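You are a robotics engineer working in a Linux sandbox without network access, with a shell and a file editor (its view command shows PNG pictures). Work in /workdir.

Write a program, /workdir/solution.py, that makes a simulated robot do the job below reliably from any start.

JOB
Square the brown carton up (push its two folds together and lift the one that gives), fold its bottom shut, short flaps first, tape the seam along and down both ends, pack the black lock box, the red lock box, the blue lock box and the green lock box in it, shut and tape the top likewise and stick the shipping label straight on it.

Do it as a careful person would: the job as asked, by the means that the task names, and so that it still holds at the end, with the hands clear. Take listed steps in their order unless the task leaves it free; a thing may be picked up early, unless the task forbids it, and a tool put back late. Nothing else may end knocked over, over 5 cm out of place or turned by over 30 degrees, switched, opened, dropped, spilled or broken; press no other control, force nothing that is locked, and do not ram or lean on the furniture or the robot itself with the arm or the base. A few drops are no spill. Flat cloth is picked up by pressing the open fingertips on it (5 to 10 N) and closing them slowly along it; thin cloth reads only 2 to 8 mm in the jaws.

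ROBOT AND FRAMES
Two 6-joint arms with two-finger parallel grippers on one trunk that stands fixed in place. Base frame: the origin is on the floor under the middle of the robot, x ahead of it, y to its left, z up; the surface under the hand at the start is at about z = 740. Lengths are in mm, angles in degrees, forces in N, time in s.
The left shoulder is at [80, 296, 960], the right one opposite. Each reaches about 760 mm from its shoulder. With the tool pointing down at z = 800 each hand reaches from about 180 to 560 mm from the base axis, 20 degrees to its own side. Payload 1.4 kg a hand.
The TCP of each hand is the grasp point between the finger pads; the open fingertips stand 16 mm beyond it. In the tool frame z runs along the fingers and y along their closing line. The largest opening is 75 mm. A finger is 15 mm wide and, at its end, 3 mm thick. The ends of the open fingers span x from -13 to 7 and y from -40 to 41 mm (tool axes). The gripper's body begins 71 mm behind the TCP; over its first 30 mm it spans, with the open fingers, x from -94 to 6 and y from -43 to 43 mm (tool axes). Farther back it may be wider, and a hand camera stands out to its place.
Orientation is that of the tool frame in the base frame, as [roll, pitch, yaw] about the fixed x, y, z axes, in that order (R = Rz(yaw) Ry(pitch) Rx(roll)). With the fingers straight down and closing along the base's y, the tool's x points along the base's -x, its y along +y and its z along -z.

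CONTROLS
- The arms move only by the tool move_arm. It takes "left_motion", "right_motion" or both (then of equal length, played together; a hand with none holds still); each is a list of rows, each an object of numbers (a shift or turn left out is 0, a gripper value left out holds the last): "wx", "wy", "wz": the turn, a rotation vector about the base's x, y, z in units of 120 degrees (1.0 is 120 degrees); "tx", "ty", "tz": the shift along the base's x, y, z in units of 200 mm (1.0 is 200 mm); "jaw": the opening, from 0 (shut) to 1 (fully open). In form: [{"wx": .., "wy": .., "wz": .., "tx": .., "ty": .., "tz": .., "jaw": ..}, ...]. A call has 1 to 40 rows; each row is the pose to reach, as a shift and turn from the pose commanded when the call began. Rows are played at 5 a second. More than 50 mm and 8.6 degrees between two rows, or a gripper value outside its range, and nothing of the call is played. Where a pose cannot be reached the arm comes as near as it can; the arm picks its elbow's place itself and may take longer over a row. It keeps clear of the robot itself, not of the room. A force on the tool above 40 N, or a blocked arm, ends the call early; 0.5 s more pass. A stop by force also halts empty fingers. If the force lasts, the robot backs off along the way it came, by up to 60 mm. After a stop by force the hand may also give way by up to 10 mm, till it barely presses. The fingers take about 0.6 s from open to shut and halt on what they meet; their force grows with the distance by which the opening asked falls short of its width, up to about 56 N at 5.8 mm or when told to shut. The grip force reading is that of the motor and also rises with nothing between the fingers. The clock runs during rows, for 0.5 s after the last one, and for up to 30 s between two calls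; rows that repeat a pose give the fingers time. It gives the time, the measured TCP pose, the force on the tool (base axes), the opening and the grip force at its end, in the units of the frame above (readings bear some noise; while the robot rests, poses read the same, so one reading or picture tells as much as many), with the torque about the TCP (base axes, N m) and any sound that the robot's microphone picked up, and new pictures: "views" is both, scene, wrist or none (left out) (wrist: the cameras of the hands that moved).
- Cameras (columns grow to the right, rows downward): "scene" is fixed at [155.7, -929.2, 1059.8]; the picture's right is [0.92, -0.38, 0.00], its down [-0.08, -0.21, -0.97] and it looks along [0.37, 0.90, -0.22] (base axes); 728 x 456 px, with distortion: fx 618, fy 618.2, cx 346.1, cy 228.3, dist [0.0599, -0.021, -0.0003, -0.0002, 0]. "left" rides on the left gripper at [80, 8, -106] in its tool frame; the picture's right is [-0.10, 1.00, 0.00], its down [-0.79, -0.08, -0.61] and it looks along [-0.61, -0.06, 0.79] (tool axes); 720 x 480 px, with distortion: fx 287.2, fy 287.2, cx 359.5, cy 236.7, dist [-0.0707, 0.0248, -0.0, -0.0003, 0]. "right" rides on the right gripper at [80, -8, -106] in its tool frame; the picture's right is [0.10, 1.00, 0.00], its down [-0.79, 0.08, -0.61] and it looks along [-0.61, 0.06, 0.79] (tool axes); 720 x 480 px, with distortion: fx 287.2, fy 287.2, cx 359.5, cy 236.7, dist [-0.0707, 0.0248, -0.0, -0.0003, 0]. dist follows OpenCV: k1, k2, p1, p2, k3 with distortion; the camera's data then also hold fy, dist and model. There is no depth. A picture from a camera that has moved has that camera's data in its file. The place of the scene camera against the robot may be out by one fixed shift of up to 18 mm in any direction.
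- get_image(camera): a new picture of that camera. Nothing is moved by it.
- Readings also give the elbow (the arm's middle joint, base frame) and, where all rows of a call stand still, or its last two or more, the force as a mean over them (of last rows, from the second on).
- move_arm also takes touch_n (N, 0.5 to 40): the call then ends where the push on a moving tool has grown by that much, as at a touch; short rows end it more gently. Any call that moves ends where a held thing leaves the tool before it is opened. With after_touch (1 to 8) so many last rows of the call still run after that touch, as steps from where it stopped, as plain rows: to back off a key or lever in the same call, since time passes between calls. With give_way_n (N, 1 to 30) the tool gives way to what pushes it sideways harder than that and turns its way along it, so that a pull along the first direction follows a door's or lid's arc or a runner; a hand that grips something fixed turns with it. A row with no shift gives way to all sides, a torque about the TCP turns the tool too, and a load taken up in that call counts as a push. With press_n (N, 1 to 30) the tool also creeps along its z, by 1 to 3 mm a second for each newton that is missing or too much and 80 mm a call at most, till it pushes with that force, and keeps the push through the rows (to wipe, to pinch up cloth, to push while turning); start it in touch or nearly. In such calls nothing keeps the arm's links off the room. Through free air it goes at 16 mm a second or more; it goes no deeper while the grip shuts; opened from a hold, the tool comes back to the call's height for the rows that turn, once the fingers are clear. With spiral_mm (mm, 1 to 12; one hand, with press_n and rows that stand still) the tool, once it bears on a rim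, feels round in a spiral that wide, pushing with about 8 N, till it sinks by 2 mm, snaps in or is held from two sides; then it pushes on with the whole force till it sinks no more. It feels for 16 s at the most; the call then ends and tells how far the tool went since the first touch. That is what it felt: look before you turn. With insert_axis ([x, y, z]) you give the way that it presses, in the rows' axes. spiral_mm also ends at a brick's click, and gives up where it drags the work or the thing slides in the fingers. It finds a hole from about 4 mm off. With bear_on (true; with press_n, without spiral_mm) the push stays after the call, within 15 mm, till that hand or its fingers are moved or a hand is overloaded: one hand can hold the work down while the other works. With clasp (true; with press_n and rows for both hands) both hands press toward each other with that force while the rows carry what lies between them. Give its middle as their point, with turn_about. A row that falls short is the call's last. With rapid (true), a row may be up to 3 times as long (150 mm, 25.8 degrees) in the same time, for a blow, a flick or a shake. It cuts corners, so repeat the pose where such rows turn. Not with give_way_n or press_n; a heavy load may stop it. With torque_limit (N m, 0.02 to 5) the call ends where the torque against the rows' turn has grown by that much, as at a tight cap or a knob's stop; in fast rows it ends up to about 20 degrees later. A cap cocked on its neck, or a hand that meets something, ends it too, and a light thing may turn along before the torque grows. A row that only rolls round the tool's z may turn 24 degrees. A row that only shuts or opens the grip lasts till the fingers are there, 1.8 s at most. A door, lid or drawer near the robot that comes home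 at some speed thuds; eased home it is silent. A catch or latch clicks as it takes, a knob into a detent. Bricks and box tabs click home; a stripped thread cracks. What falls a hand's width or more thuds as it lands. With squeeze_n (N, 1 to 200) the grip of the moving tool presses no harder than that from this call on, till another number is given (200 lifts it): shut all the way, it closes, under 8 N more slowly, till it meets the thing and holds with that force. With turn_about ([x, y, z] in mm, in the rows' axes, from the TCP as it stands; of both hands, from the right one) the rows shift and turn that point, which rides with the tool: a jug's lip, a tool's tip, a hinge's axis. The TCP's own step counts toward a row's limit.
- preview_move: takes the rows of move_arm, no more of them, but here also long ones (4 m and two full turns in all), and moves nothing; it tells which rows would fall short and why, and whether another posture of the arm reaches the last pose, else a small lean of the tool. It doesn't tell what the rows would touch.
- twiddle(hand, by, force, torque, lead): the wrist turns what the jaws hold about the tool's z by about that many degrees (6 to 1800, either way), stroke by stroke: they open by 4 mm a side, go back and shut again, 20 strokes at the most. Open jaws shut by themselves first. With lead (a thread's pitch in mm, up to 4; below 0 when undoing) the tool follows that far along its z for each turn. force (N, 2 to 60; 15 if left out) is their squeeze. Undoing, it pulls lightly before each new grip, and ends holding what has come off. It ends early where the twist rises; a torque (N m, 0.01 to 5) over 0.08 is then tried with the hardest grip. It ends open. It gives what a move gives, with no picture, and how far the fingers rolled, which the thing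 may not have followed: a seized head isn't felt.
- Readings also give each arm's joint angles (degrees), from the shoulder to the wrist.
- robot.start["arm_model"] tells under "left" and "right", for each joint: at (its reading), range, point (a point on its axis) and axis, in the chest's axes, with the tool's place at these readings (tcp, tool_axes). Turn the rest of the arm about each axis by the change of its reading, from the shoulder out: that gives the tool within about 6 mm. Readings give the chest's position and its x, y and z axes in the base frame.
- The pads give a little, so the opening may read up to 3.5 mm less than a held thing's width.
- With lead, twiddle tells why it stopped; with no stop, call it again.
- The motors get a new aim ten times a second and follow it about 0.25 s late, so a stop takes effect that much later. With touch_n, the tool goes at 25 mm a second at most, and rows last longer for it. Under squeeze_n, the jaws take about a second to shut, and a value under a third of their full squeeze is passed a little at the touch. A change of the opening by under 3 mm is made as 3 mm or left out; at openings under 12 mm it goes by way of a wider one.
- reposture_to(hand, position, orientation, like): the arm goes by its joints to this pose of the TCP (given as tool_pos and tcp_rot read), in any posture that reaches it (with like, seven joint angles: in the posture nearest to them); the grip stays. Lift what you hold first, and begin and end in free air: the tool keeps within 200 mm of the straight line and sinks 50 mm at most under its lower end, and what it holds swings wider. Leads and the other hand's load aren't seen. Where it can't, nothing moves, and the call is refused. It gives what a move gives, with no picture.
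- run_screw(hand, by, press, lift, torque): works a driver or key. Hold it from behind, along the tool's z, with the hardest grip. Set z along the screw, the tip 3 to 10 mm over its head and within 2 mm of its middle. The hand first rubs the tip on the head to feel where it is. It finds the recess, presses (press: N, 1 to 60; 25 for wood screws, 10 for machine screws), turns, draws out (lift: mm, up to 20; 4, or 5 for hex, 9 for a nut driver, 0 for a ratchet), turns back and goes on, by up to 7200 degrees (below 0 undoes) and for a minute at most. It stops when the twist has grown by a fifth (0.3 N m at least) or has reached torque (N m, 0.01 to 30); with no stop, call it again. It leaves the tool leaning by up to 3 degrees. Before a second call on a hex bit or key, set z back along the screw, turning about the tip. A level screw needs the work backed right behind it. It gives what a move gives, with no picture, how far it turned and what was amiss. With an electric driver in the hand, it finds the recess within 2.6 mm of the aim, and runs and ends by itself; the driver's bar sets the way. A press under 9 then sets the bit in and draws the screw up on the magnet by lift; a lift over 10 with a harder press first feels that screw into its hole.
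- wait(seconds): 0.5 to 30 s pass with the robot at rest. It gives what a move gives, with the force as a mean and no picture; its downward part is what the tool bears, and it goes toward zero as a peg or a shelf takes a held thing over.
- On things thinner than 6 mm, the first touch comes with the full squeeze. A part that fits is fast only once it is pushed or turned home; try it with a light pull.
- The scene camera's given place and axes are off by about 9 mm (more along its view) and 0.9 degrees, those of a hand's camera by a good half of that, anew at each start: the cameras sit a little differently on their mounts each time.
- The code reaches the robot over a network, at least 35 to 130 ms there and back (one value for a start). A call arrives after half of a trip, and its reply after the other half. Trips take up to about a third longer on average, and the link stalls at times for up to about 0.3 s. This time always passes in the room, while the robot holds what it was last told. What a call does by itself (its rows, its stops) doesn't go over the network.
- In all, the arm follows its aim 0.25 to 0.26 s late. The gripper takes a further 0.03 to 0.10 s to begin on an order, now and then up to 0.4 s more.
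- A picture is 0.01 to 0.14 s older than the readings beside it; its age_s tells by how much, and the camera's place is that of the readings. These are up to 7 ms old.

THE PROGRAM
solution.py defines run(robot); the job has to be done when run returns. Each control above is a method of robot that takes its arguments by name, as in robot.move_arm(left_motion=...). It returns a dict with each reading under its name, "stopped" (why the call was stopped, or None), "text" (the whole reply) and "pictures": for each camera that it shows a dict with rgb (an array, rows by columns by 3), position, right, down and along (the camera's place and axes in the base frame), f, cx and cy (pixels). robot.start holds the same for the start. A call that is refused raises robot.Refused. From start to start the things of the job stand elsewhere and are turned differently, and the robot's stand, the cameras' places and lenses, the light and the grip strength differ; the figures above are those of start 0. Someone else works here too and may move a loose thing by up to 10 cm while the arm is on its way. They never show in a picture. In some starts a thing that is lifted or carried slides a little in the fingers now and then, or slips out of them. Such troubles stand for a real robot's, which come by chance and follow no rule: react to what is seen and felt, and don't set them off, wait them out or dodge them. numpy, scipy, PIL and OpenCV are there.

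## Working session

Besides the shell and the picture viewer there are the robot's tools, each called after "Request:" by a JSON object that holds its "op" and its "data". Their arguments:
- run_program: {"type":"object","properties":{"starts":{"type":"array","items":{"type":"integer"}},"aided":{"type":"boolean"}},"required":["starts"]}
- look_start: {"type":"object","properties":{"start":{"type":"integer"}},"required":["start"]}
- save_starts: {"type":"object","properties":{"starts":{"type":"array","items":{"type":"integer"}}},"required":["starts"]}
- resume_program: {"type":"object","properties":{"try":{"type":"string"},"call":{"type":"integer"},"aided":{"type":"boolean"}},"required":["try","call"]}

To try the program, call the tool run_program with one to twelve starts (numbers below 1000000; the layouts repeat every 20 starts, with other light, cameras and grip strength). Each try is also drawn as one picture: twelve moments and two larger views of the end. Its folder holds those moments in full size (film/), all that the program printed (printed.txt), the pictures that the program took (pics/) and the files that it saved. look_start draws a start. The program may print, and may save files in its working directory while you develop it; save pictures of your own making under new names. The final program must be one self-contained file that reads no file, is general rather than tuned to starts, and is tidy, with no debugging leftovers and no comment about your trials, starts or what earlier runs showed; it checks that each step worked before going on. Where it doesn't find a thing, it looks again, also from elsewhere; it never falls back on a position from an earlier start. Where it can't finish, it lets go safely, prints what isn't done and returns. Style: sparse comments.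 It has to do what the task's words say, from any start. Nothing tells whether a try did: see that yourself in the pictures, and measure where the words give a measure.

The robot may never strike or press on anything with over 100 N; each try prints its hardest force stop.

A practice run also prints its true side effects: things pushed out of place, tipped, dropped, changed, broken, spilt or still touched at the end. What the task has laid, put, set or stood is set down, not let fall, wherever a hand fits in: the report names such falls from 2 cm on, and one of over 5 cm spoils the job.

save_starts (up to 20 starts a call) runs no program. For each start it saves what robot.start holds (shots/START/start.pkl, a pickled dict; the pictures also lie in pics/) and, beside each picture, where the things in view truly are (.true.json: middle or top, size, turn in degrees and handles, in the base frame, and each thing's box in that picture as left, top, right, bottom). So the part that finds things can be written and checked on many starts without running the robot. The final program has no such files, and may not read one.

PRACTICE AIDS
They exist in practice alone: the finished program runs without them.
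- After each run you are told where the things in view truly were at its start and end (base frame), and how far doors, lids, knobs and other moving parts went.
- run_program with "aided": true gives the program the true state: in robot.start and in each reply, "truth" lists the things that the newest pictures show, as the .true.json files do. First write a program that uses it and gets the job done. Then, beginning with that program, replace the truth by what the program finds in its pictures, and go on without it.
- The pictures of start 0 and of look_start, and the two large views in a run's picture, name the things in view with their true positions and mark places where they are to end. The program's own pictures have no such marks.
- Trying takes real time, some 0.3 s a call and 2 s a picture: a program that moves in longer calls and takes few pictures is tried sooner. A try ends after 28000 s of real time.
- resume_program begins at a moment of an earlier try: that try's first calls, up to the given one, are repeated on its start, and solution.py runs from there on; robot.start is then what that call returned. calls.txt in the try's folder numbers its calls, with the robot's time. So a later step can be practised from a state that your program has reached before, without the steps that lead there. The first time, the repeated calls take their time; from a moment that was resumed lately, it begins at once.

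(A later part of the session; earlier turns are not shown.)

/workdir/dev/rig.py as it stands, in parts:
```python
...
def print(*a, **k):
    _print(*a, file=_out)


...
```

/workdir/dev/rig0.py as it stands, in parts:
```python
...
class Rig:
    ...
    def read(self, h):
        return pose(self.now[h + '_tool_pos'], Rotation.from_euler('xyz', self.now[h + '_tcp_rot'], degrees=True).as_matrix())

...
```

```bash
cd /workdir; cp dev/bak103/solution.py solution.py; for s in 328 332 322; do echo "== $s: $(grep -c '^steady' runs/104_start$s/out.txt) passes; $(grep -i '^Trouble' runs/104_start$s/out.txt | cut -c1-110 | tr '\n' ';')"; done; for r in 089_start262:364:392 093_start299:422:452; do IFS=: read a b c <<< "$r"; echo == $a; sed -n "${b},${c}p" runs/$a/out.txt | tr -s ' ' | sed 's/ K \[.*//; s/^#\([0-9]*\).*\(heard.*\)/   #\1 \2/' | cut -c1-120; done
```

```text
== 328: 2 passes; 
== 332: 2 passes; 
== 322: 2 passes; Trouble with packing the boxes: stopped in row 6 (right hand): the held thing left the tool; the commanded pos;TROUBLE at 219;
== 089_start262
steady 21.212155378294305 7.5 72 110 45 180
 354 steady [ -0.1 0.5 -15.2] [ 72. -52. 6.1]
 355 10 12 17 F [ 0.3 -0. -5.9] err [ 2.1 0.1 -0.4] bias [-0.8 0. -2.7] trim [ 4.5 -2.8 1.4] slid 1.1
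 356 40 12 24 F [ 0.6 0.3 -5.1] err [-0. 2.5 -0.6] bias [-0.8 0. -3.3] trim [ 4.5 -4.3 1.4] slid 1.0
   #357 heard: snap
 357 70 12 32 F [ 0.4 -0.4 -6.3] err [-4.4 2.5 -0. ] bias [-0.8 0. -3.3] trim [ 7.1 -5.8 1.4] slid 1.0
 358 96 12 38 F [ 0.9 0.4 -5.4] err [-1.8 0.6 -0.1] bias [-0.8 0. -3.4] trim [ 8.2 -6.2 1.4] slid 1.0
 359 108 17 42 F [0.4 0.4 0.9] err [ 8.7 -4.9 -0.7] bias [-0.8 0. -3.4] trim [ 3. -3.2 1.8] slid 0.1
 360 135 14 44 F [0. 0.2 0.8] err [ 5.3 -3.4 0.5] bias [ 0. 0. -3.4] trim [-0.2 -1.2 1.5] slid 0.2
 361 136 -11 46 F [0.2 0.8 0.6] err [ 3.3 -3.9 1.5] bias [ 0. 0. -3.4] trim [-2.1 1.1 0.6] slid 0.2
 362 126 -11 47 F [-2.1 -0.8 -0.4] err [-0.3 0.3 0.4] bias [-0.3 0. -3.4] trim [-2.1 1. 0.4] slid 0.2
   #363 heard: rip
 363 125 -11 47 F [-7. -0.9 -0.2] err [ 2.3 -0.1 -1.7] bias [ 1.7 0. -3.4] trim [-2.1 1.1 1.4] slid 1.1
   #364 heard: rip
 364 125 -28 47 F [-6. 0.4 0.6] err [ 0.6 -0.6 1.4] bias [ 2.3 0. -3.4] trim [-2.1 1.4 0.6] slid 1.2
 365 125 -45 47 F [-6.2 -0.7 0.7] err [0.1 1. 1.6] bias [ 2.4 0. -3.4] trim [-2.1 0.8 -0.4] slid 1.2
   #366 heard: rip, snap, rip
 366 125 -62 47 F [-6.8 -1.7 0.3] err [0.2 1.9 0.4] bias [ 2.6 0. -3.4] trim [-2.1 -0.3 -0.6] slid 1.2
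   #367 heard: snap
 367 125 -62 41 F [-6. -0.9 -1.7] err [-0.9 -1.4 0.5] bias [ 2.6 0. -3.4] trim [-2.1 0.5 -0.9] slid 1.3
 368 135 -62 41 F [0.6 1.1 1.2] err [-1. 0.3 -3.2] bias [ 2.6 0. -3.4] trim [-1.5 0.3 1. ] slid 0.1
 found 376 blue tape gun [ 504.1 -478.6 68.3] [(0.87, 1037)] err [-1.2 3. 0.3] 
move gun [ 500. -480. 60.] -70 0 0 30.0
 stays [-1.3 -2.9 0.1] 0.8 527
 found 377 blue tape gun [ 504.1 -478.6 68.3] [(0.8, 527)] err [-1.2 3. 0.3] 
 in hand gun [-15.2 0. 5.9]
 gun 379 22.0 ('err', array([-1.8, 2.3, 0.5]), 0.3, 0) F [-0. 0.2 -0. ]
 found 386 blue tape gun [ 501.4 -480.1 60.2] [(0.86, 1021)] err [-0.9 3.5 0.2] 
 found 387 carton [ 417.7 -145.3 787.5] 39.8 shear -0.4 [88. 90. 89. 90.] [(0.93, 3144)] err [ 0. 1.1 0.3 -0. ]
== 093_start299
steady 16.866004956841447 7.5 72 110 45 180
 403 steady [ -0.1 0.3 -15.2] [ 68.8 -54.1 7.4]
   #404 heard: rip
 404 10 12 17 F [ 0.1 -0.7 -6.4] err [ 1.7 2.8 -0.1] bias [-5.6 0. -4.8] trim [ 2.6 -4.3 1.9] slid 1.9
   #405 heard: rip
 405 40 12 24 F [-0.2 -0.7 -6.2] err [ 2.2 1.3 -0.2] bias [-5.6 0. -4.9] trim [ 1.3 -5.1 1.9] slid 1.9
   #406 heard: rip
 406 70 12 32 F [ 0.6 0.4 -5.2] err [-4.4 -0.1 -0.6] bias [-5.6 0. -5.5] trim [ 3.9 -5.1 1.9] slid 1.8
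   #407 heard: rip
 407 96 12 38 F [ 0.6 0.3 -5.8] err [-3.9 -0.2 0.9] bias [-5.6 0. -4.6] trim [ 6.2 -5. 1.9] slid 1.8
 408 108 17 42 F [-0.2 0. 0. ] err [ 6.2 -2.8 -1.1] bias [-5.6 0. -4.6] trim [ 2.5 -3.3 2.5] slid 1.8
 409 135 14 44 F [0.6 1.3 0.5] err [ 1.9 -3.6 1.4] bias [ 0. 0. -4.6] trim [ 1.3 -1.1 1.7] slid 1.8
 410 136 -11 46 F [ 0. -0.1 0.3] err [ 1.7 -1. 1. ] bias [ 0. 0. -4.6] trim [ 0.3 -0.5 1.2] slid 2.4
 411 126 -11 47 F [-0.7 0.5 0.1] err [-6.8 1.9 3.4] bias [-6.8 0. -4.6] trim [ 0.3 -1.7 -0.9] slid 2.9
   #412 heard: rip
 412 125 -11 47 F [-1.7 2.5 -0.5] err [-41.9 11.6 21.6] bias [-6.8 0. -4.6] trim [ 0.3 -1.7 -0.9] slid 9.3
   #413 heard: snap
 413 125 -28 47 F [ 0.4 -0.1 -0.3] err [-69.2 36.1 34.8] bias [-6.8 0. -4.6] trim [ 0.3 -1.7 -0.9] slid 9.6
 414 125 -45 47 F [-0.1 0.4 -3.4] err [-80.8 41.6 50. ] bias [-6.8 0. -4.6] trim [ 0.3 -1.7 -0.9] slid 9.6
 415 125 -62 47 F [ 0.4 1.2 -5.6] err [-90.8 46.7 66.6] bias [-6.8 0. -4.6] trim [ 0.3 -1.7 -0.9] slid 9.3
 416 125 -62 41 F [-0.6 0.4 -8.8] err [-97. 43.7 65.7] bias [-6.8 0. -4.6] trim [ 0.3 -1.7 -0.9] slid 9.0
 417 126 -62 36 F [-0.5 -0.4 -9.7] err [-102. 38.5 65.4] bias [-6.8 0. -4.6] trim [ 0.3 -1.7 -0.9] slid 9.2
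 418 128 -62 31 F [ 0.1 -0.7 -10.7] err [-106.3 30.1 65.1] bias [-6.8 0. -4.6] trim [ 0.3 -1.7 -0.9] slid 9.2
   #419 heard: rip
 419 135 -62 31 F [ 0.5 -3.7 -15.5] err [-55.2 -10.3 65.4] bias [-6.8 0. -4.6] trim [ 0.3 -1.7 -0.9] slid 1.9
   #420 heard: rip
   #422 heard: snap
 found 428 blue tape gun [ 168.1 -624.3 8.4] [(0.98, 1174)] err None 
 found 429 carton [ 407.7 -172.8 787.5] 40.8 shear -0.3 [89. 90. 89. 90.] [(0.86, 2967)] err [0.2 1.5 0.3 0.3]

 aside right 429 [ 240. -330. 990.]
```

```bash
cd /workdir; cat > /tmp/snd.py <<'E'
import re,glob,collections
rows=[]
for d in sorted(glob.glob('runs/08[59]_start*')+glob.glob('runs/09[35]_start*')+glob.glob('runs/10[24]_start*')):
    try: L=open(d+'/out.txt').read().split('\n')
    except: continue
    heard={}; cur=None; step=0
    for l in L:
        if l.startswith('STEP'): step=int(l.split()[1])
        m=re.match(r'#(\d+) .*heard: (.*)',l)
        if m: heard[int(m[1])]=''.join(w.strip()[0] for w in m[2].split(',')).replace('s','S')
        m=re.match(r'\s*(\d+) (-?\d+) (-?\d+) (\d+) F .*bias',l)
        if m:
            if m[2]=='-140': cur=[]; rows.append((d[5:8]+':'+d[14:],step,cur))
            if cur is not None: cur.append(heard.get(int(m[1]),'.'))
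for st in (4,7):
    c=collections.defaultdict(list)
    for n,s,r in rows:
        if s==st: c[' '.join(r)].append(n)
    print('step',st)
    for k,v in sorted(c.items(),key=lambda kv:-len(kv[1])): print(len(v),k,v[0])
E
python3 /tmp/snd.py
```

```text
step 4
3 . . . . r r r . . . . r r r r r r r r r . . . . r . r r . S . 085:252
2 . . . . r r r . . . r . . r r r r r r rr . . . . r r r . . S . 085:249
2 . . . . r r r . . . . r . r r r r r r r . . . . r r . r . S . 085:257
2 . . . . r r r . . . . r r r r r r r r r . . . . r r . r . S . 089:256
2 . . . . r . r . . . r . r r r r r r r r . . . . r . r r . S . 089:267
1 . . . . r r r 085:247
1 . . . . . r r 085:251
1 . . . . r r r . . . . r . r r r r r r r . . . r . r r . . S . 085:253
1 . . . . r r r . . . r . r r r r r r r r . . . . r r r . . S . 085:255
1 . . . . r r r . . . r . r r r r r r r r . . . . r . r r . S . 085:256
1 . . . . r r r . . . . r r r r r r r r r . . . . r . r rS . . 085:258
1 . . . . r r r . . . r . r r r r r rr r r . . . . r r r . S . 085:259
1 . . . . r r r . . . . r . r r r r rr r r . . . . r r . r . S . 089:248
1 . . . . . r r . . . r . r r r r r r r r . . . r . . r r . S . 089:261
1 . . . . r r r . . . r . r r r r r r r rr . . . . r . r r S . 089:263
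1 . . . . r r r . . . r . . r r r r r r r . . . . r r . r S . 089:264
1 . . . . r r r . . . . r . r r r r r r r . . . . r r r . S . 089:270
1 . . . . r . r . . . . r r r r r r r r r . . . . r . r r S . 089:278
1 . . . . r r r . . . . r r r r r r r r r . . . r . r r . . S . 093:280
1 . . . . . r r . . . . r r r r r r r r r . . . . r . r r . S . 093:281
1 . . . . r r r . . . r . . r r r r r r r . . . . r r . r . S . 093:282
1 . . . . r r r . . . r . . r r r r r r r . . . . r r r . S . 093:283
1 . . . . r . r . . . . r r r . r r r r r . . . . r r . r S . 093:284
1 . . . . r . r . . . . r r r r . r r r r . . . . r r r . . S . 093:286
1 . . . . r r r . . . . r r r r r r r rr r . . . . r . r r . S . 093:288
1 . . . . . r r . . . r . r r r r r r r r . . . . r . r r S . 093:291
1 . . . . r . r . . . r . r r r r r r r r . . . . r r r . S . 093:292
1 . . . . r . r . . . . r . r r r r r r r . . . . r r r . . S . 093:293
1 . . . . r r r . . . r . . r r r r r r r . . . . r . r r . S . 093:294
1 . . . . r r r . . . r . r r r r r r rr r . . . . r r . r S . 093:299
1 . . . . r . r . . . . r . . r r r r r rr . . . r . r r . . S . 095:305
1 . . . . r r r . . . . r r r r r r r r r . . . r . r . r . S . 095:312
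1 . . . . r . r . . . r . . r r r r r r r . . . . r r r . . S . 102:420
1 . . . . r . r . . . . r r r r r r rr r rr . . . r . . r r . S . 102:421
1 . . . . . r r . . . . r r r r r r r r r . . . . r r . r . S . 102:422
1 . . . . r r r . . . r . . r r r r rr r r . . . . r r r . S . 102:423
1 . . . . . r r . . . . r r r r r r r r rr . . . . r r . r . S . 102:427
1 . . . . r r r . . . r . . r r r r r r r . . . . r r r . . S . 102:429
1 . . . . . r r . . . r . r r r r rr r r r . . . . r . r . . S . 102:431
1 . . . . r r r . . . r . r r r r r r r rr . . . . r r r . . S . 102:432
1 . . . . r r r . . . . r . r r r r rr r r . . . . r r r . S . 102:433
1 . . . . r r r . . . . r r r r r r r r r r . . . r r . r . S . 102:439
1 . . . . . r r . . . . r . r r r r r rr r . . . . r . r r . S . 104:328
1 . . . . r . r . . . . r r r r r r r r r . . . . r r . r . S . 104:332
step 7
3 . . . r rSr r r . . . . r . r r r r r r r . . . . r r r Sr . S . 089:265
2 . . . r rSr r r . . . . r r r r r r r r r . . . . r r . rSr . S . 089:267
1 . . . r rSr . r . . . . r . r r r r r rr r . . . . r r r Sr . S . 085:249
1 . . . r rSr r r . . . r . r r r r r r r r . . . . r . r rSr r S . 085:252
1 . . . r r Sr r . . . . r r r r r r r r r . . . . r r r Sr . S . 085:253
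1 . . . r rSr . r . . . . r r r r r r r rr r . . . . r r r Sr . S . 085:255
1 . . . r r Sr r . . . r . . r r r r r rr r . . . . r r . rSr . S . 085:257
1 . . r . r Sr r . . . . r . r r r r rr r r . . . . r r . rSr . S . 085:259
1 . . . r rSr r r . . . r . . r r r r r r r . . . r . r r Sr . S . 089:248
1 . . . r rSr r r . . . . r r r r r r r r r . . . r . . r rSr r S . 089:256
1 . . . r rSr r r . . . . r . r r r r r r r . . . r . . r rSr r S . 089:261
1 . . . r r Sr r . . . . . r r r . . . S . . . . . r r . rSr S . 089:262
1 . . . r rSr . r . . . r . r r r r r r r r . . . . r . r rSr r S . 089:262
1 . . r . r Sr r . . . r . . r r r r r rr r . . . . r r r Sr . S . 089:263
1 . . r . rSr r r . . . . r r r r r r r r r . . . . r r r Sr . S . 089:270
1 . . . r rSr . r . . . . r r r r r r r r r . . . . r r . rSr S . 089:278
1 . . . r rSr . r . . . . r . r r r r r r r . . . r . r r Sr . S . 093:280
1 . . . r r Sr r . . . r . r r r r rr r r r . . . . r . r rSr . S . 093:281
1 . . . r rSr . r . . . . r r r r r r r rr r . . . . r r . rSr r S . 093:282
1 . . r . r Sr r . . . . r . r r r r r r r . . . r . r r Sr S . 093:283
1 . . r . r Sr r . . . r . . r r r r r rr r . . . . r r . rSr r S . 093:284
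1 . . . r rSr . r . . . . r r r r r r r r r . . . . r r . rSr r S . 093:288
1 . . . r rSr . r . . . . r r r r r r r r r . . . . r r . rSr . S . 093:291
1 . . . r rSr . r . . . r . . r r r r r rr r r . . . r . r rSr . S . 093:292
1 . . r . rSr r r . . . . r . r r r r r r rr . . . . r r r Sr r S . 093:293
1 . . . r rSr r r . . . . r . r r r r r r r . . . . r r . rSr r S . 093:294
1 . . . r rSr r r . . . r . r r r r r r r r . . . . r S . . . . . r 093:299
1 . . . r r Sr r . . . . r r r r r r r r r r . . . r r r Sr . S . 093:299
1 . . . r r Sr r . . . r . . r r r r r r r . . . . r r r Sr . S . 095:305
1 . . . r r Sr r . . . r . r r r r r r r r . . . . r . r rSr r S . 095:311
1 . . . r rSr r r . . . r . . r r r r r r r . . . . r . r rSr . S . 095:312
1 . . . r rSr r r . . . r . . r r r r r r r . . . . r r r Sr . S . 102:420
1 . . . r rSr r r . . . r . . r r r r rr r rr . . . . r r . rSr . S . 102:422
1 . . . r rSr r r . . . . r . r r r r rr r r . . . . r . r Sr S . 102:423
1 . . . r rSr . r . . . r . . r r r r rr r r . . . . r r . rSr . S . 102:424
1 . . . r r Sr r . . . r . r r r r r r r r . . . . r r . rSr . S . 102:427
1 . . . r rSr . r . . . r . r r r r r rr r r . . . r . . r rSr . S . 102:431
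1 . . . r rSr r r . . . r . r r r r r r rr r . . . . r . r rSr r S . 102:432
1 . . . r rSr r r . . . . r . r r r r rr r r . . . . r r r . Sr S . 102:433
1 . . . r rSr r r . . . . r . r r r r rr r r . . . . r . r rSr r S . 102:434
1 . . . r r Sr r . . . r . r r r r r r r rr . . . . r r . rSr r S . 102:439
1 . . r . rSr . r . . . . r . r r r r r r r . . . . r r . rSr r S . 104:322
1 . . . r . rSr r . . . . r r r r r r r rr r r . . . r r . rSr . S . 104:328
1 . . . r rSr . r . . . . r r r r r r r r r . . . . r . r rSr r S . 104:332
```

```bash
cd /workdir && cmp solution.py dev/bak103/solution.py && echo same && wc -l solution.py && cat dev/main.py && cat dev/final.sh
```

```text
same
2751 solution.py


class Packer(LabelJob):
    def back_off(self, h):
        arm, height = self.arms[h], 70
        if arm.load is None:
            arm.point = TIP
            if arm.gripping:
                self.stay(h, jaw={h: arm.width + 24}, hold=2)
        if self.carton is not None and (np.abs(apply(inv(self.carton), arm.tip)[:2]) < [WIDE / 2, LONG / 2]).all():
            height = max(height, self.carton[2, 3] + TALL / 2 + FLAP + 30 - arm.tip[2])
        for goal in (lambda: self.above(h, 15) @ pose(-15 * Z), lambda: self.above(h, height)):
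            with suppress(Failed):
                self.go(**{h: goal()}, speed=60)

    def recover(self):
        """Takes the force off, backs both hands away, sets down what they hold and finds what may have moved."""
        thing, lost = self.carrying, False
        h = 'left' if self.left.load else 'right'
        self.stay(*HANDS, push={h: 0 * Z for h in HANDS}, hold=3)
        if thing not in (None, 'label') and self.arms[h].width < 15:
            F = place(placing(self.arms[h].now @ inv(self.grip)))
            self.put_gun(F @ ON_EDGE[0]) if thing == 'gun' else self.put_box(thing, F)
            self.release(h, 0)
            lost = True
        for hand in HANDS:
            self.back_off(hand)
        if self.carton is not None:
            with suppress(Failed):
                self.inspect_carton()
        if thing == 'gun':
            self.find_gun() if lost else self.lay_gun(self.gun)
        elif thing in COLOURS:
            self.seek_box(thing) if lost else self.set_box(h, self.boxes[thing])
        self.park(*HANDS)

    def seal(self, end):
        """Folds the upper end shut and tapes it; once more where the tape broke."""
        for last in (False, True):
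            if self.taped == end:
                self.ready_gun()
                self.find_carton()
                self.set_up()
                self.fold()
                self.fetch_gun()
                self.tape(last)
                self.lay_gun(self.gun)
        self.find_carton()
        print('sealed', self.taped, self.shut)  # dev
        if not self.shut:
            self.taped = end
            raise Failed('the tape does not hold')

    def turn_over(self):
        self.ready_gun()
        self.set_up()

    def steps(self):
        return (('looking the table over', self.survey), ('making room', self.choose_work_place), ('squaring the carton up', self.square),
                ('standing it on end', self.set_up), ('folding and taping the bottom', partial(self.seal, 0)), ('turning it over', self.turn_over),
                ('packing the boxes', self.pack), ('folding and taping the top', partial(self.seal, 1)), ('labelling', self.put_label_on),
                ('putting the tape gun back', self.return_gun), ('clearing the hands', lambda: self.park(*HANDS)))

    def work_through(self):
        steps, trouble = self.steps(), (Failed, self.robot.Refused)
        for k, (name, step) in enumerate(steps):
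            if not self.first <= k < self.last: continue  # dev
            for self.doubt in range(5):
                try:
                    print('STEP', k, name, self.count, self.reply['time'], round(time.process_time()))  # dev
                    step()
                    break
                except trouble as reason:
                    print(f'Trouble with {name}: {reason}')
                    print('TROUBLE at', self.count)  # dev
                for retry in range(2):
                    with suppress(*trouble):
                        self.recover()
                        break
                    print('RECOVERY failed', self.count)  # dev
            else:
                with suppress(*trouble):
                    if self.carrying == 'label':
                        self.put_label_back()
                    self.park(*HANDS)
                return print('Not done: ' + ', '.join(name for name, step in steps[k:]))
        print('DONE', self.count, self.reply['time'])  # dev
#!/bin/bash
cd /workdir/dev
{ cat <<'H'
"""Squares up a flat carton, folds and tapes its bottom, packs four lock boxes, shuts and tapes the top and labels it."""
H
cat core.py vision.py sight.py space.py motion.py find.py boxes.py job.py gun.py fold.py pack.py label.py main.py | grep -v '# dev$'
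cat <<'T'


def run(robot):
    Packer(robot).work_through()
T
} > ../solution.py
python3 -m py_compile ../solution.py && wc ../solution.py
```

```bash
cd /workdir && cat dev/gun.py
```

```text
ROLLER, GUN_MASS = np.array([148., -53.5, 30.]), .44
TAPE_DEPTH, STEADY_WIDTH = 62, 36
WORK_GRIP = pose([-47, -19, 24], facing(0, 25, 0, 180))
GUN_BALLS = np.array([[35 + 38 * np.cos(a), 7 + 38 * np.sin(a), z, 18] for a in np.arange(0, 6.2, .63) for z in (17, 43)] +
                     [[x, -19, 29, 20] for x in (-135, -105, -75, -45)] +
                     [[x, y, z, 13] for x, y in ((148, -53.5), (126, -37), (104, -25)) for z in (13, 30, 47)])
GUN_MIDDLE, GUN_TAIL = np.array([20., -8, 28]), np.array([-132., -19, 30])
GUN_TOUCHES = np.array([[x, -19 + 10 * s, 30, *s * Y] for x in (-130, -85) for s in (1, -1)] +
                       [[*[35, 7, 28] + 55 * heading(a), *heading(a)] for a in (70, 110, 150, 250, 280)] + [[105, -49, 14, *heading(-100)]])


def gun_on(S, along, up, lean):
    """The gun with its roller's axle at a place over the seam S, leaning forward from the upright."""
    along, up, lean = np.broadcast_arrays(along, up, np.asarray(lean, float))
    return S @ pose(np.stack([along, 0 * along, up], -1), turn(Y, lean) @ np.array([[0, -1, 0], [0, 0, 1], [-1, 0, 0.]])) @ pose(-ROLLER)


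def gun_ways(F, grip):
    T = F @ grip
    return np.stack([T @ pose(-65 * Z), T, shifted(T, 35 * Z)], -3)


def flip_way(F):
    """The hand's way that lifts the overturned gun at F by its tail, swings it through and lays it over its nose; and where it then lies."""
    rise, Q = np.radians([68, 52, 36, 20, 6]), F @ inv(OVERTURNED) @ pose(apply(OVERTURNED, GUN_TAIL) * [1, 1, 0])
    along, up = np.r_[-5, 0, 0, 0, 60, 284 * np.cos(rise) - 50, 220], np.r_[86, 21, 170, 325, 310, 284 * np.sin(rise), 95]
    way = pose(np.c_[along, 0 * along, up], facing(0, np.r_[5, 5, 26, 48, np.linspace(20, 12, 7)]))
    return Q[..., None, :, :] @ way, Q @ pose(232 * X, turn(Z, 180)) @ pose(-GUN_TAIL * [1, 1, 0])


class GunJob(Job):
    gun_used = False

    def grasp_gun(self, way, squeeze=200):
        """Shuts the fingers on the handle at way[1]. False where the gun is no longer where it was, or is missed."""
        there = self.arrive({'right': way[0]}, self.find_gun, jaw={'right': 50})
        self.home = self.home if self.gun_used else self.gun
        if not there:
            return False
        self.go(right=way[1], speed=70, hold=1)
        self.stay('right', jaw={'right': 0}, hold=4, squeeze_n=squeeze, views='wrist')
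        if not 18 < self.right.width < 26:
            self.stay('right', jaw={'right': 50}, hold=2)
            self.go(right=way[0], speed=100)
            return False
        self.gun_used = True
        return True

    def take_gun(self, grip):
        way, arm = gun_ways(self.gun, grip), self.right
        if not self.grasp_gun(way):
            return False
        self.grip, self.carrying = grip, 'gun'
        self.seat = self.gun_seat()
        arm.hold(grip, GUN_BALLS, GUN_MIDDLE, GUN_MASS)
        arm.point = apply(inv(grip), ROLLER)
        self.blocks = {name: b for name, b in self.blocks.items() if not name.startswith('gun')}
        self.go(right=way[2], speed=60, hold=1)
        return True

    def gun_seat(self):
        """Where the hand's camera sees the gun, against its place in the fingers."""
        F = self.right.now @ inv(self.grip)
        seen = GUN.carried(self.seen(False), F, [8, .5, 6, .5, .3, .5], [[x, 0, z, 0, 0, 0] for x in (0, -10, 10) for z in (0, -8)])[0]
        print('   in hand gun', (inv(F) @ seen)[:3, 3])  # dev
        self.show_gun()  # dev
        return (inv(F) @ seen)[:3, 3]

    def lay_gun(self, F):
        way = gun_ways(F, self.grip)
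        self.travel(right=way[2], hold=1)
        if self.right.width < 15:
            raise Failed('the tape gun has left the fingers')
        self.go(right=way[1], speed=40)
        self.put_gun(F)
        self.release('right', 50)
        self.go(right=way[0], speed=100)
        self.find_gun()

    def flip_gun(self):
        """Turns the overturned gun right side up: it pivots in a light grip, and is held fast only while it is swung."""
        (way, goal), arm = flip_way(self.gun), self.right
        print('flip', self.count, placing(self.gun))  # dev
        if not self.grasp_gun(way, 15):
            return
        arm.hold(pose(), NOTHING, 0 * Z, GUN_MASS)
        with suppress(Stopped):
            self.go(right=way[2:4], speed=70, spin=20, hold=4)
            self.show_gun(False)  # dev
            self.stay('right', jaw={'right': 0}, hold=2)
            self.go(right=way[4], speed=60, spin=20, hold=2)
            self.show_gun(False)  # dev
            self.go(right=way[5], speed=30)
            self.show_gun(False)  # dev
        self.put_gun(goal)
        arm.drop()
        if arm.width > 15:
            self.stay('right', jaw={'right': 0}, hold=2, squeeze_n=15)
            self.go(right=way[6:10], speed=70, hold=1)
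            self.show_gun(False)  # dev
            self.release('right', 50)
            self.go(right=way[10], speed=100)
        self.find_gun()

    def gun_room(self, F):
        """How far the gun at these places stays from other things and the work place, and inside the table's edge."""
        P = apply(F[..., None, :, :], GUN_BALLS[::2, :3])
        room, edge = np.min([block_gap(P, 18, *b) for b in [self.zone, *self.besides('gun')]], 0), self.on_table(P)
        return np.where((edge[..., :10].min(-1) > 20) & (edge.min(-1) > -30), room, -1)

    def handy(self, F, least=20):
        """Those of the places at which the gun is out of the way and can be taken for work or, overturned, be flipped; best first."""
        room, ways = self.gun_room(F), gun_ways(F, WORK_GRIP)
        if self.overturned:
            ways, goals = flip_way(F)
            room = np.minimum(room, self.gun_room(goals))
        bonus = np.minimum(room, 70) / 10 - norm(F[:, :3, 3] - self.home[:3, 3], axis=1) / 60
        return F[room > least][[i for score, i in self.ranked('right', ways[room > least], ('gun', 'table'), 50, bonus[room > least])]]

    def gun_places(self):
        x, y, yaw = combinations(np.arange(100, 561, 20), np.arange(-680, -329, 20), np.arange(-60, 121, 10))
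        F = pose(np.c_[x, y, 0 * x + TABLE], turn(Z, yaw))
        return self.handy(F @ pose(R=turn(Z, -90)) @ OVERTURNED if self.overturned else F)

    def move_gun(self, places):
        x, tilt, roll = np.transpose([(-70, 0, 0), (-66, 15, 0), (-64, 30, 0), (-64, 44, 0), (-47, 25, 180), (-47, 10, 180), (-47, -5, 180), (-50, -20, 180)])
        grips = pose(np.c_[x, 0 * x - 19, 0 * x + 24], facing(0, tilt, 0, roll))
        if self.overturned:
            grips = pose([-12, -38, 56], turn(X, 180)) @ shifted(grips, -12 * X * (tilt == 0)[:, None])
        holds = lambda F: np.reshape(self.ranked('right', gun_ways(F, grips), ('gun', 'table'), 50, -np.abs(tilt) / 10), (-1, 2))
        for attempt in range(8):
            found = holds(self.gun)
            k, j = combinations(np.arange(len(found)), np.arange(len(places)))
            score, i = found[k, 0], found[k, 1].astype(int)
            best = len(k) and self.ranked('right', gun_ways(places[j], grips[i]), ('gun', 'table'), 50, score - j / 10, count=20)
            if best:
                n = best[0][1]
                print('move gun', placing(places[j[n]]), x[i[n]], tilt[i[n]], roll[i[n]], best[0][0])  # dev
                if self.take_gun(grips[i[n]]):
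                    return self.lay_gun(places[j[n]])
                continue
            worth = lambda F: 20 + holds(F)[:, 0].max(initial=-20) - abs(norm(apply(F, [-100, -19, 0])[:2] - [60, -300]) - 330) / 4
            touches = GUN_TOUCHES if self.overturned else GUN_TOUCHES[:-1]
            plan = len(places) and self.plan_nudge('gun', self.gun, GUN_MIDDLE, GUN_BALLS, touches, [40, 80, 140], worth, min(worth(self.gun), 10) - 5 * self.doubt)
            if not plan:
                break
            self.gun_used = True
            self.slide(plan, self.put_gun, self.find_gun)
        raise Failed('the tape gun cannot be moved')

    def topple_gun(self):
        """Tips the gun off its edge, onto its back if there is room."""
        F = self.gun
        middle = [35, 7, 29] + 35 * F[2, :3]
        touches = np.array([[*middle + 27 * out, *out] for out in (Z, -Z)])
        plan = self.plan_nudge('gun', F, middle, GUN_BALLS, touches, [70], lambda G: (F - G)[:3, 3] @ F[:3, 2] / 5, -99)
        self.slide(plan, self.put_gun, self.find_gun) if plan else self.find_gun()

    def right_gun(self):
        for attempt in range(8):
            if self.gun[2, 2] > .5:
                return
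            self.park('left')
            if not self.overturned:
                self.topple_gun()
            elif len(self.handy(self.gun[None], 5)):
                self.flip_gun()
            else:
                self.move_gun(self.gun_places())
        raise Failed('the tape gun does not lie right side up')

    def ready_gun(self):
        """Shifts the gun on the table where it is in the way or the hand cannot take it for work as it lies."""
        self.right_gun()
        found = self.ranked('right', gun_ways(self.gun, WORK_GRIP)[None], ('gun', 'table'), 50)
        if not found or found[0][0] < 4 or self.gun_room(self.gun) < -5:
            self.move_gun(self.gun_places())

    def return_gun(self):
        x, y, yaw = combinations([0, -12, 12], [0, -12, 12], [0, -10, 10])
        order = np.argsort(np.abs(x) + np.abs(y) + np.abs(yaw))
        for attempt in range(3):
            self.right_gun()
            if near(self.gun, self.home, 25, 15):
                return
            self.move_gun((self.home @ pose(np.c_[x, y, 0 * x], turn(Z, yaw)))[order])
        raise Failed('the tape gun is not back in its place')

    def fetch_gun(self):
        """Brings the gun to the start of the seam. Where it slides in the fingers on the way, it is laid down and taken anew."""
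        self.seam = self.carton @ pose((TALL / 2 + 2) * Z, turn(Z, 90))
        for attempt in range(6):
            self.ready_gun()
            if self.take_gun(WORK_GRIP):
                self.travel(right=gun_on(self.seam, -160, -55, 0) @ self.grip, hold=1, views='wrist')
                if self.right.width < 15:
                    raise Failed('the tape gun has left the fingers')
                if norm(self.gun_seat() - self.seat) < 4.5:
                    return
                self.lay_gun(self.gun)
        raise Failed('the tape gun cannot be taken')

    def roll(self, s, z, lean, force, give=0., speed=35, **options):
        """One step of the gun's roller round the carton. Contact shifts the surface's place by up to give, the readings correct the drift."""
        S, force, held = self.seam, np.asarray(force, float), self.left.tip
        change = np.abs(force - self.right.push @ S[:3, :3]) @ [1, 0, .5]
        counter = np.array([-.7 * force[0], -apply(inv(S), held)[1] / 130 * abs(force[0]), -20])
        self.go(left=self.left.goal, right=gun_on(S @ pose(self.bias + self.trim), s, z, lean) @ self.grip, speed=speed, spin=15, hold=1,
                rows=int(change), push={'right': S[:3, :3] @ force, 'left': S[:3, :3] @ counter}, **options)
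        self.seam = S @ pose((self.left.tip - held) @ S[:3, 0] * X)
        err = apply(inv(self.seam), self.right.tip) - [s, 0, z] - self.bias
        if norm(err) < 25:
            self.bias = np.clip(self.bias + np.clip(err, -give, give) * (force != 0), -14, 14)
            self.trim = np.clip(self.trim - .6 * err * (force == 0), -12, 12)
        self.state(self.count, s, z, round(lean), 'F', self.right.exerted() @ S[:3, :3], 'err', err, 'bias', self.bias, 'trim', self.trim, 'slid', apply(inv(self.carton), self.seam[:3, 3])[1].round(1))  # dev
        self.sounds += [word for word in str(self.reply.get('heard')).split(', ') if word in ('rip', 'snap')]
        return err

    def steady(self, rights):
        """The left fingertips, spread so that it cannot spin, press the carton down beside the seam, clear of these poses of the right hand."""
        along, azimuth, tilt, roll = combinations([60, 72, 84], np.arange(90, 141, 10), [30, 40, 45, 50, 55], [0, 180])
        T = self.seam @ tip_at(np.c_[along, 0 * along - 55, 0 * along], facing(azimuth, tilt, 0, roll))
        ways = shifted(T[:, None], np.array([30, 0])[:, None] * Z)
        found = self.ranked('left', ways, 'carton', STEADY_WIDTH, -tilt / 6)
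        if not found:
            raise Failed('the carton cannot be steadied')
        score, i = np.array(found).T
        i = i.astype(int)
        with self.left.supposing(push=-20 * Z), self.right.supposing(push=0 * Z):
            gap = np.min([self.arm_gap(T[i], right[None], (STEADY_WIDTH, None)) for right in rights], 0)
        k = np.argmax(np.minimum(gap, 16) + score / 2)
        print('steady', gap[k], score[k], along[i[k]], azimuth[i[k]], tilt[i[k]], roll[i[k]])  # dev
        self.go(left=shifted(self.left.goal, 25 * Z), push={'left': 0 * Z}, speed=50)
        self.travel(left=ways[i[k], 0], jaw={'left': STEADY_WIDTH})
        self.go(left=shifted(T[i[k]], 2 * Z), speed=50)
        self.go(left=T[i[k]], speed=5, push={'left': -14 * Z})
        self.state(self.count, 'steady', self.left.exerted(), apply(inv(self.seam), self.left.tip))  # dev

    def tape(self, last):
        """Up one end, along the seam and down the other, where leaning back brings the blade onto the tape.
        The end counts as taped where the strip is whole, or is the last one."""
        self.bias, self.trim, self.sounds = -4.5 * Z, np.zeros(3), []
        self.roll(-140, -TAPE_DEPTH, 0, 0 * X)
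        self.roll(-134, -TAPE_DEPTH, 0, 0 * X)
        self.roll(-127, -TAPE_DEPTH, 0, 1.5 * X, 8)
        for z, give in ((-TAPE_DEPTH, 3), (-45, 1), (-28, 1)):
            self.roll(-125, z, 0, 5.5 * X, give)
        begun, self.sounds = 'rip' in self.sounds, []
        if self.roll(-125, -11, 0, 5.5 * X)[0] < 10:
            self.roll(-126, -10, 1, 0 * X)
            self.roll(-124, 20, 2, 0 * X)
            self.roll(-100, 20, 4, 0 * X)
            self.roll(-98, 13, 5, -2 * Z, 8)
        stops = np.array([-98, -75, -50, -35, -20, 10, 40, 70, 96])
        leans = np.interp(stops, [-100, -20, 100], [5, 10, 39])
        gaps = self.arm_gap(self.left.goal[None], gun_on(self.seam, stops, 12, leans) @ self.grip)
        for k, (s, lean) in enumerate(zip(stops, leans)):
            if k == np.clip(np.argmax(gaps < 8), 3, 5):
                self.steady(gun_on(self.seam @ pose(self.bias + self.trim), [60, 108, 134, 125, 128], [12, 17, 5, -62, -62], [30, 42, 45, 47, 31]) @ self.grip)
            self.roll(s, 12, lean, -6 * Z, 2)
        self.roll(108, 17, 42, 0 * X)
        self.bias[0] = 0
        for attempt in range(3):
            self.roll(135, 14, 44, 0 * X)
            if self.roll(136, -11, 46, 0 * X)[2] < 10:
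                break
            self.seam, self.trim[2] = self.seam @ pose(10 * X), 0
        self.roll(126, -11, 47, -1.5 * X, 8)
        for z in (-11, -28):
            self.roll(125, z, 47, -6 * X, 2)
        whole, self.sounds = begun and 'snap' not in self.sounds and len(self.sounds) > 6, []
        for z in (-45, -TAPE_DEPTH):
            self.roll(125, z, 47, -6 * X, 2)
        whole &= 'rip' in self.sounds
        for s, lean in ((125, 41), (126, 36), (128, 31)):
            self.roll(s, -TAPE_DEPTH, lean, -5 * X)
            if self.sounds[-1:] == ['snap']:
                break
        self.taped += bool(whole) or last
        self.roll(135, -TAPE_DEPTH, lean, 0 * X)
        self.go(right=gun_on(self.seam, [160, 160], [-55, 40], [38, 25]) @ self.grip)
        self.go(left=self.above('left', 30), push={'left': 0 * Z}, speed=60)
```

```bash
cd /workdir && ls runs | tail -20 && ls runs/103_start332 && sed -n 1,5p runs/103_start332/calls.txt | cut -c1-300 && wc -l runs/103_start332/calls.txt && cat runs/103_start332/printed.txt && grep -n "taped\|\.shut\b" dev/*.py | grep -v "^dev/e[0-9]" | cut -c1-200
```

```text
102_start431
102_start432
102_start433
102_start434
102_start439
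103_start320
103_start321
103_start322
103_start323
103_start324
103_start325
103_start326
103_start328
103_start330
103_start331
103_start332
103_start339
104_start322
104_start328
104_start332
calls.txt
film
film.png
pics
printed.txt
solution.py
1 2.8 s move_arm
2 5.2 s move_arm
3 8.8 s move_arm
4 10.8 s move_arm
5 13.4 s move_arm
549 runs/103_start332/calls.txt
dev/find.py:66:        self.carton, self.taped, self.packed = None, 0, []
dev/find.py:236:        shape = carton_shape(self.lying, self.below, self.shut)
dev/find.py:245:        below, postures = 2 if self.taped else FLAP, [(self.lying, self.below, self.flaps.values())]
dev/fold.py:163:        if not self.taped:
dev/fold.py:257:        if not self.shut:
dev/gun.py:243:        The end counts as taped where the strip is whole, or is the last one."""
dev/gun.py:281:        self.taped += bool(whole) or last
dev/job.py:282:        half, top = np.array([WIDE, LONG, 0]) / 2, self.below + TALL + FLAP * (not self.shut)
dev/job.py:309:            elif self.taped and self.below == FLAP:
dev/main.py:40:            if self.taped == end:
dev/main.py:49:        print('sealed', self.taped, self.shut)  # dev
dev/main.py:50:        if not self.shut:
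dev/main.py:51:            self.taped = end
dev/pack.py:136:        if self.taped and (np.abs(self.in_carton(self.boxes[colour])[:2]) < [WIDE / 2, LONG / 2]).all():
dev/rig.py:114:            'leaflet', 'home', 'work', 'gauge', 'rest', 'todo', 'packed', 'zone', 'carrying', 'gun_used', 'stage', 'seat', 'sounds', 'labelled', 'taped', 'ajar')
dev/rig.py:120:        self.taped = max(self.taped, (first > 4) + (first > 7))
```

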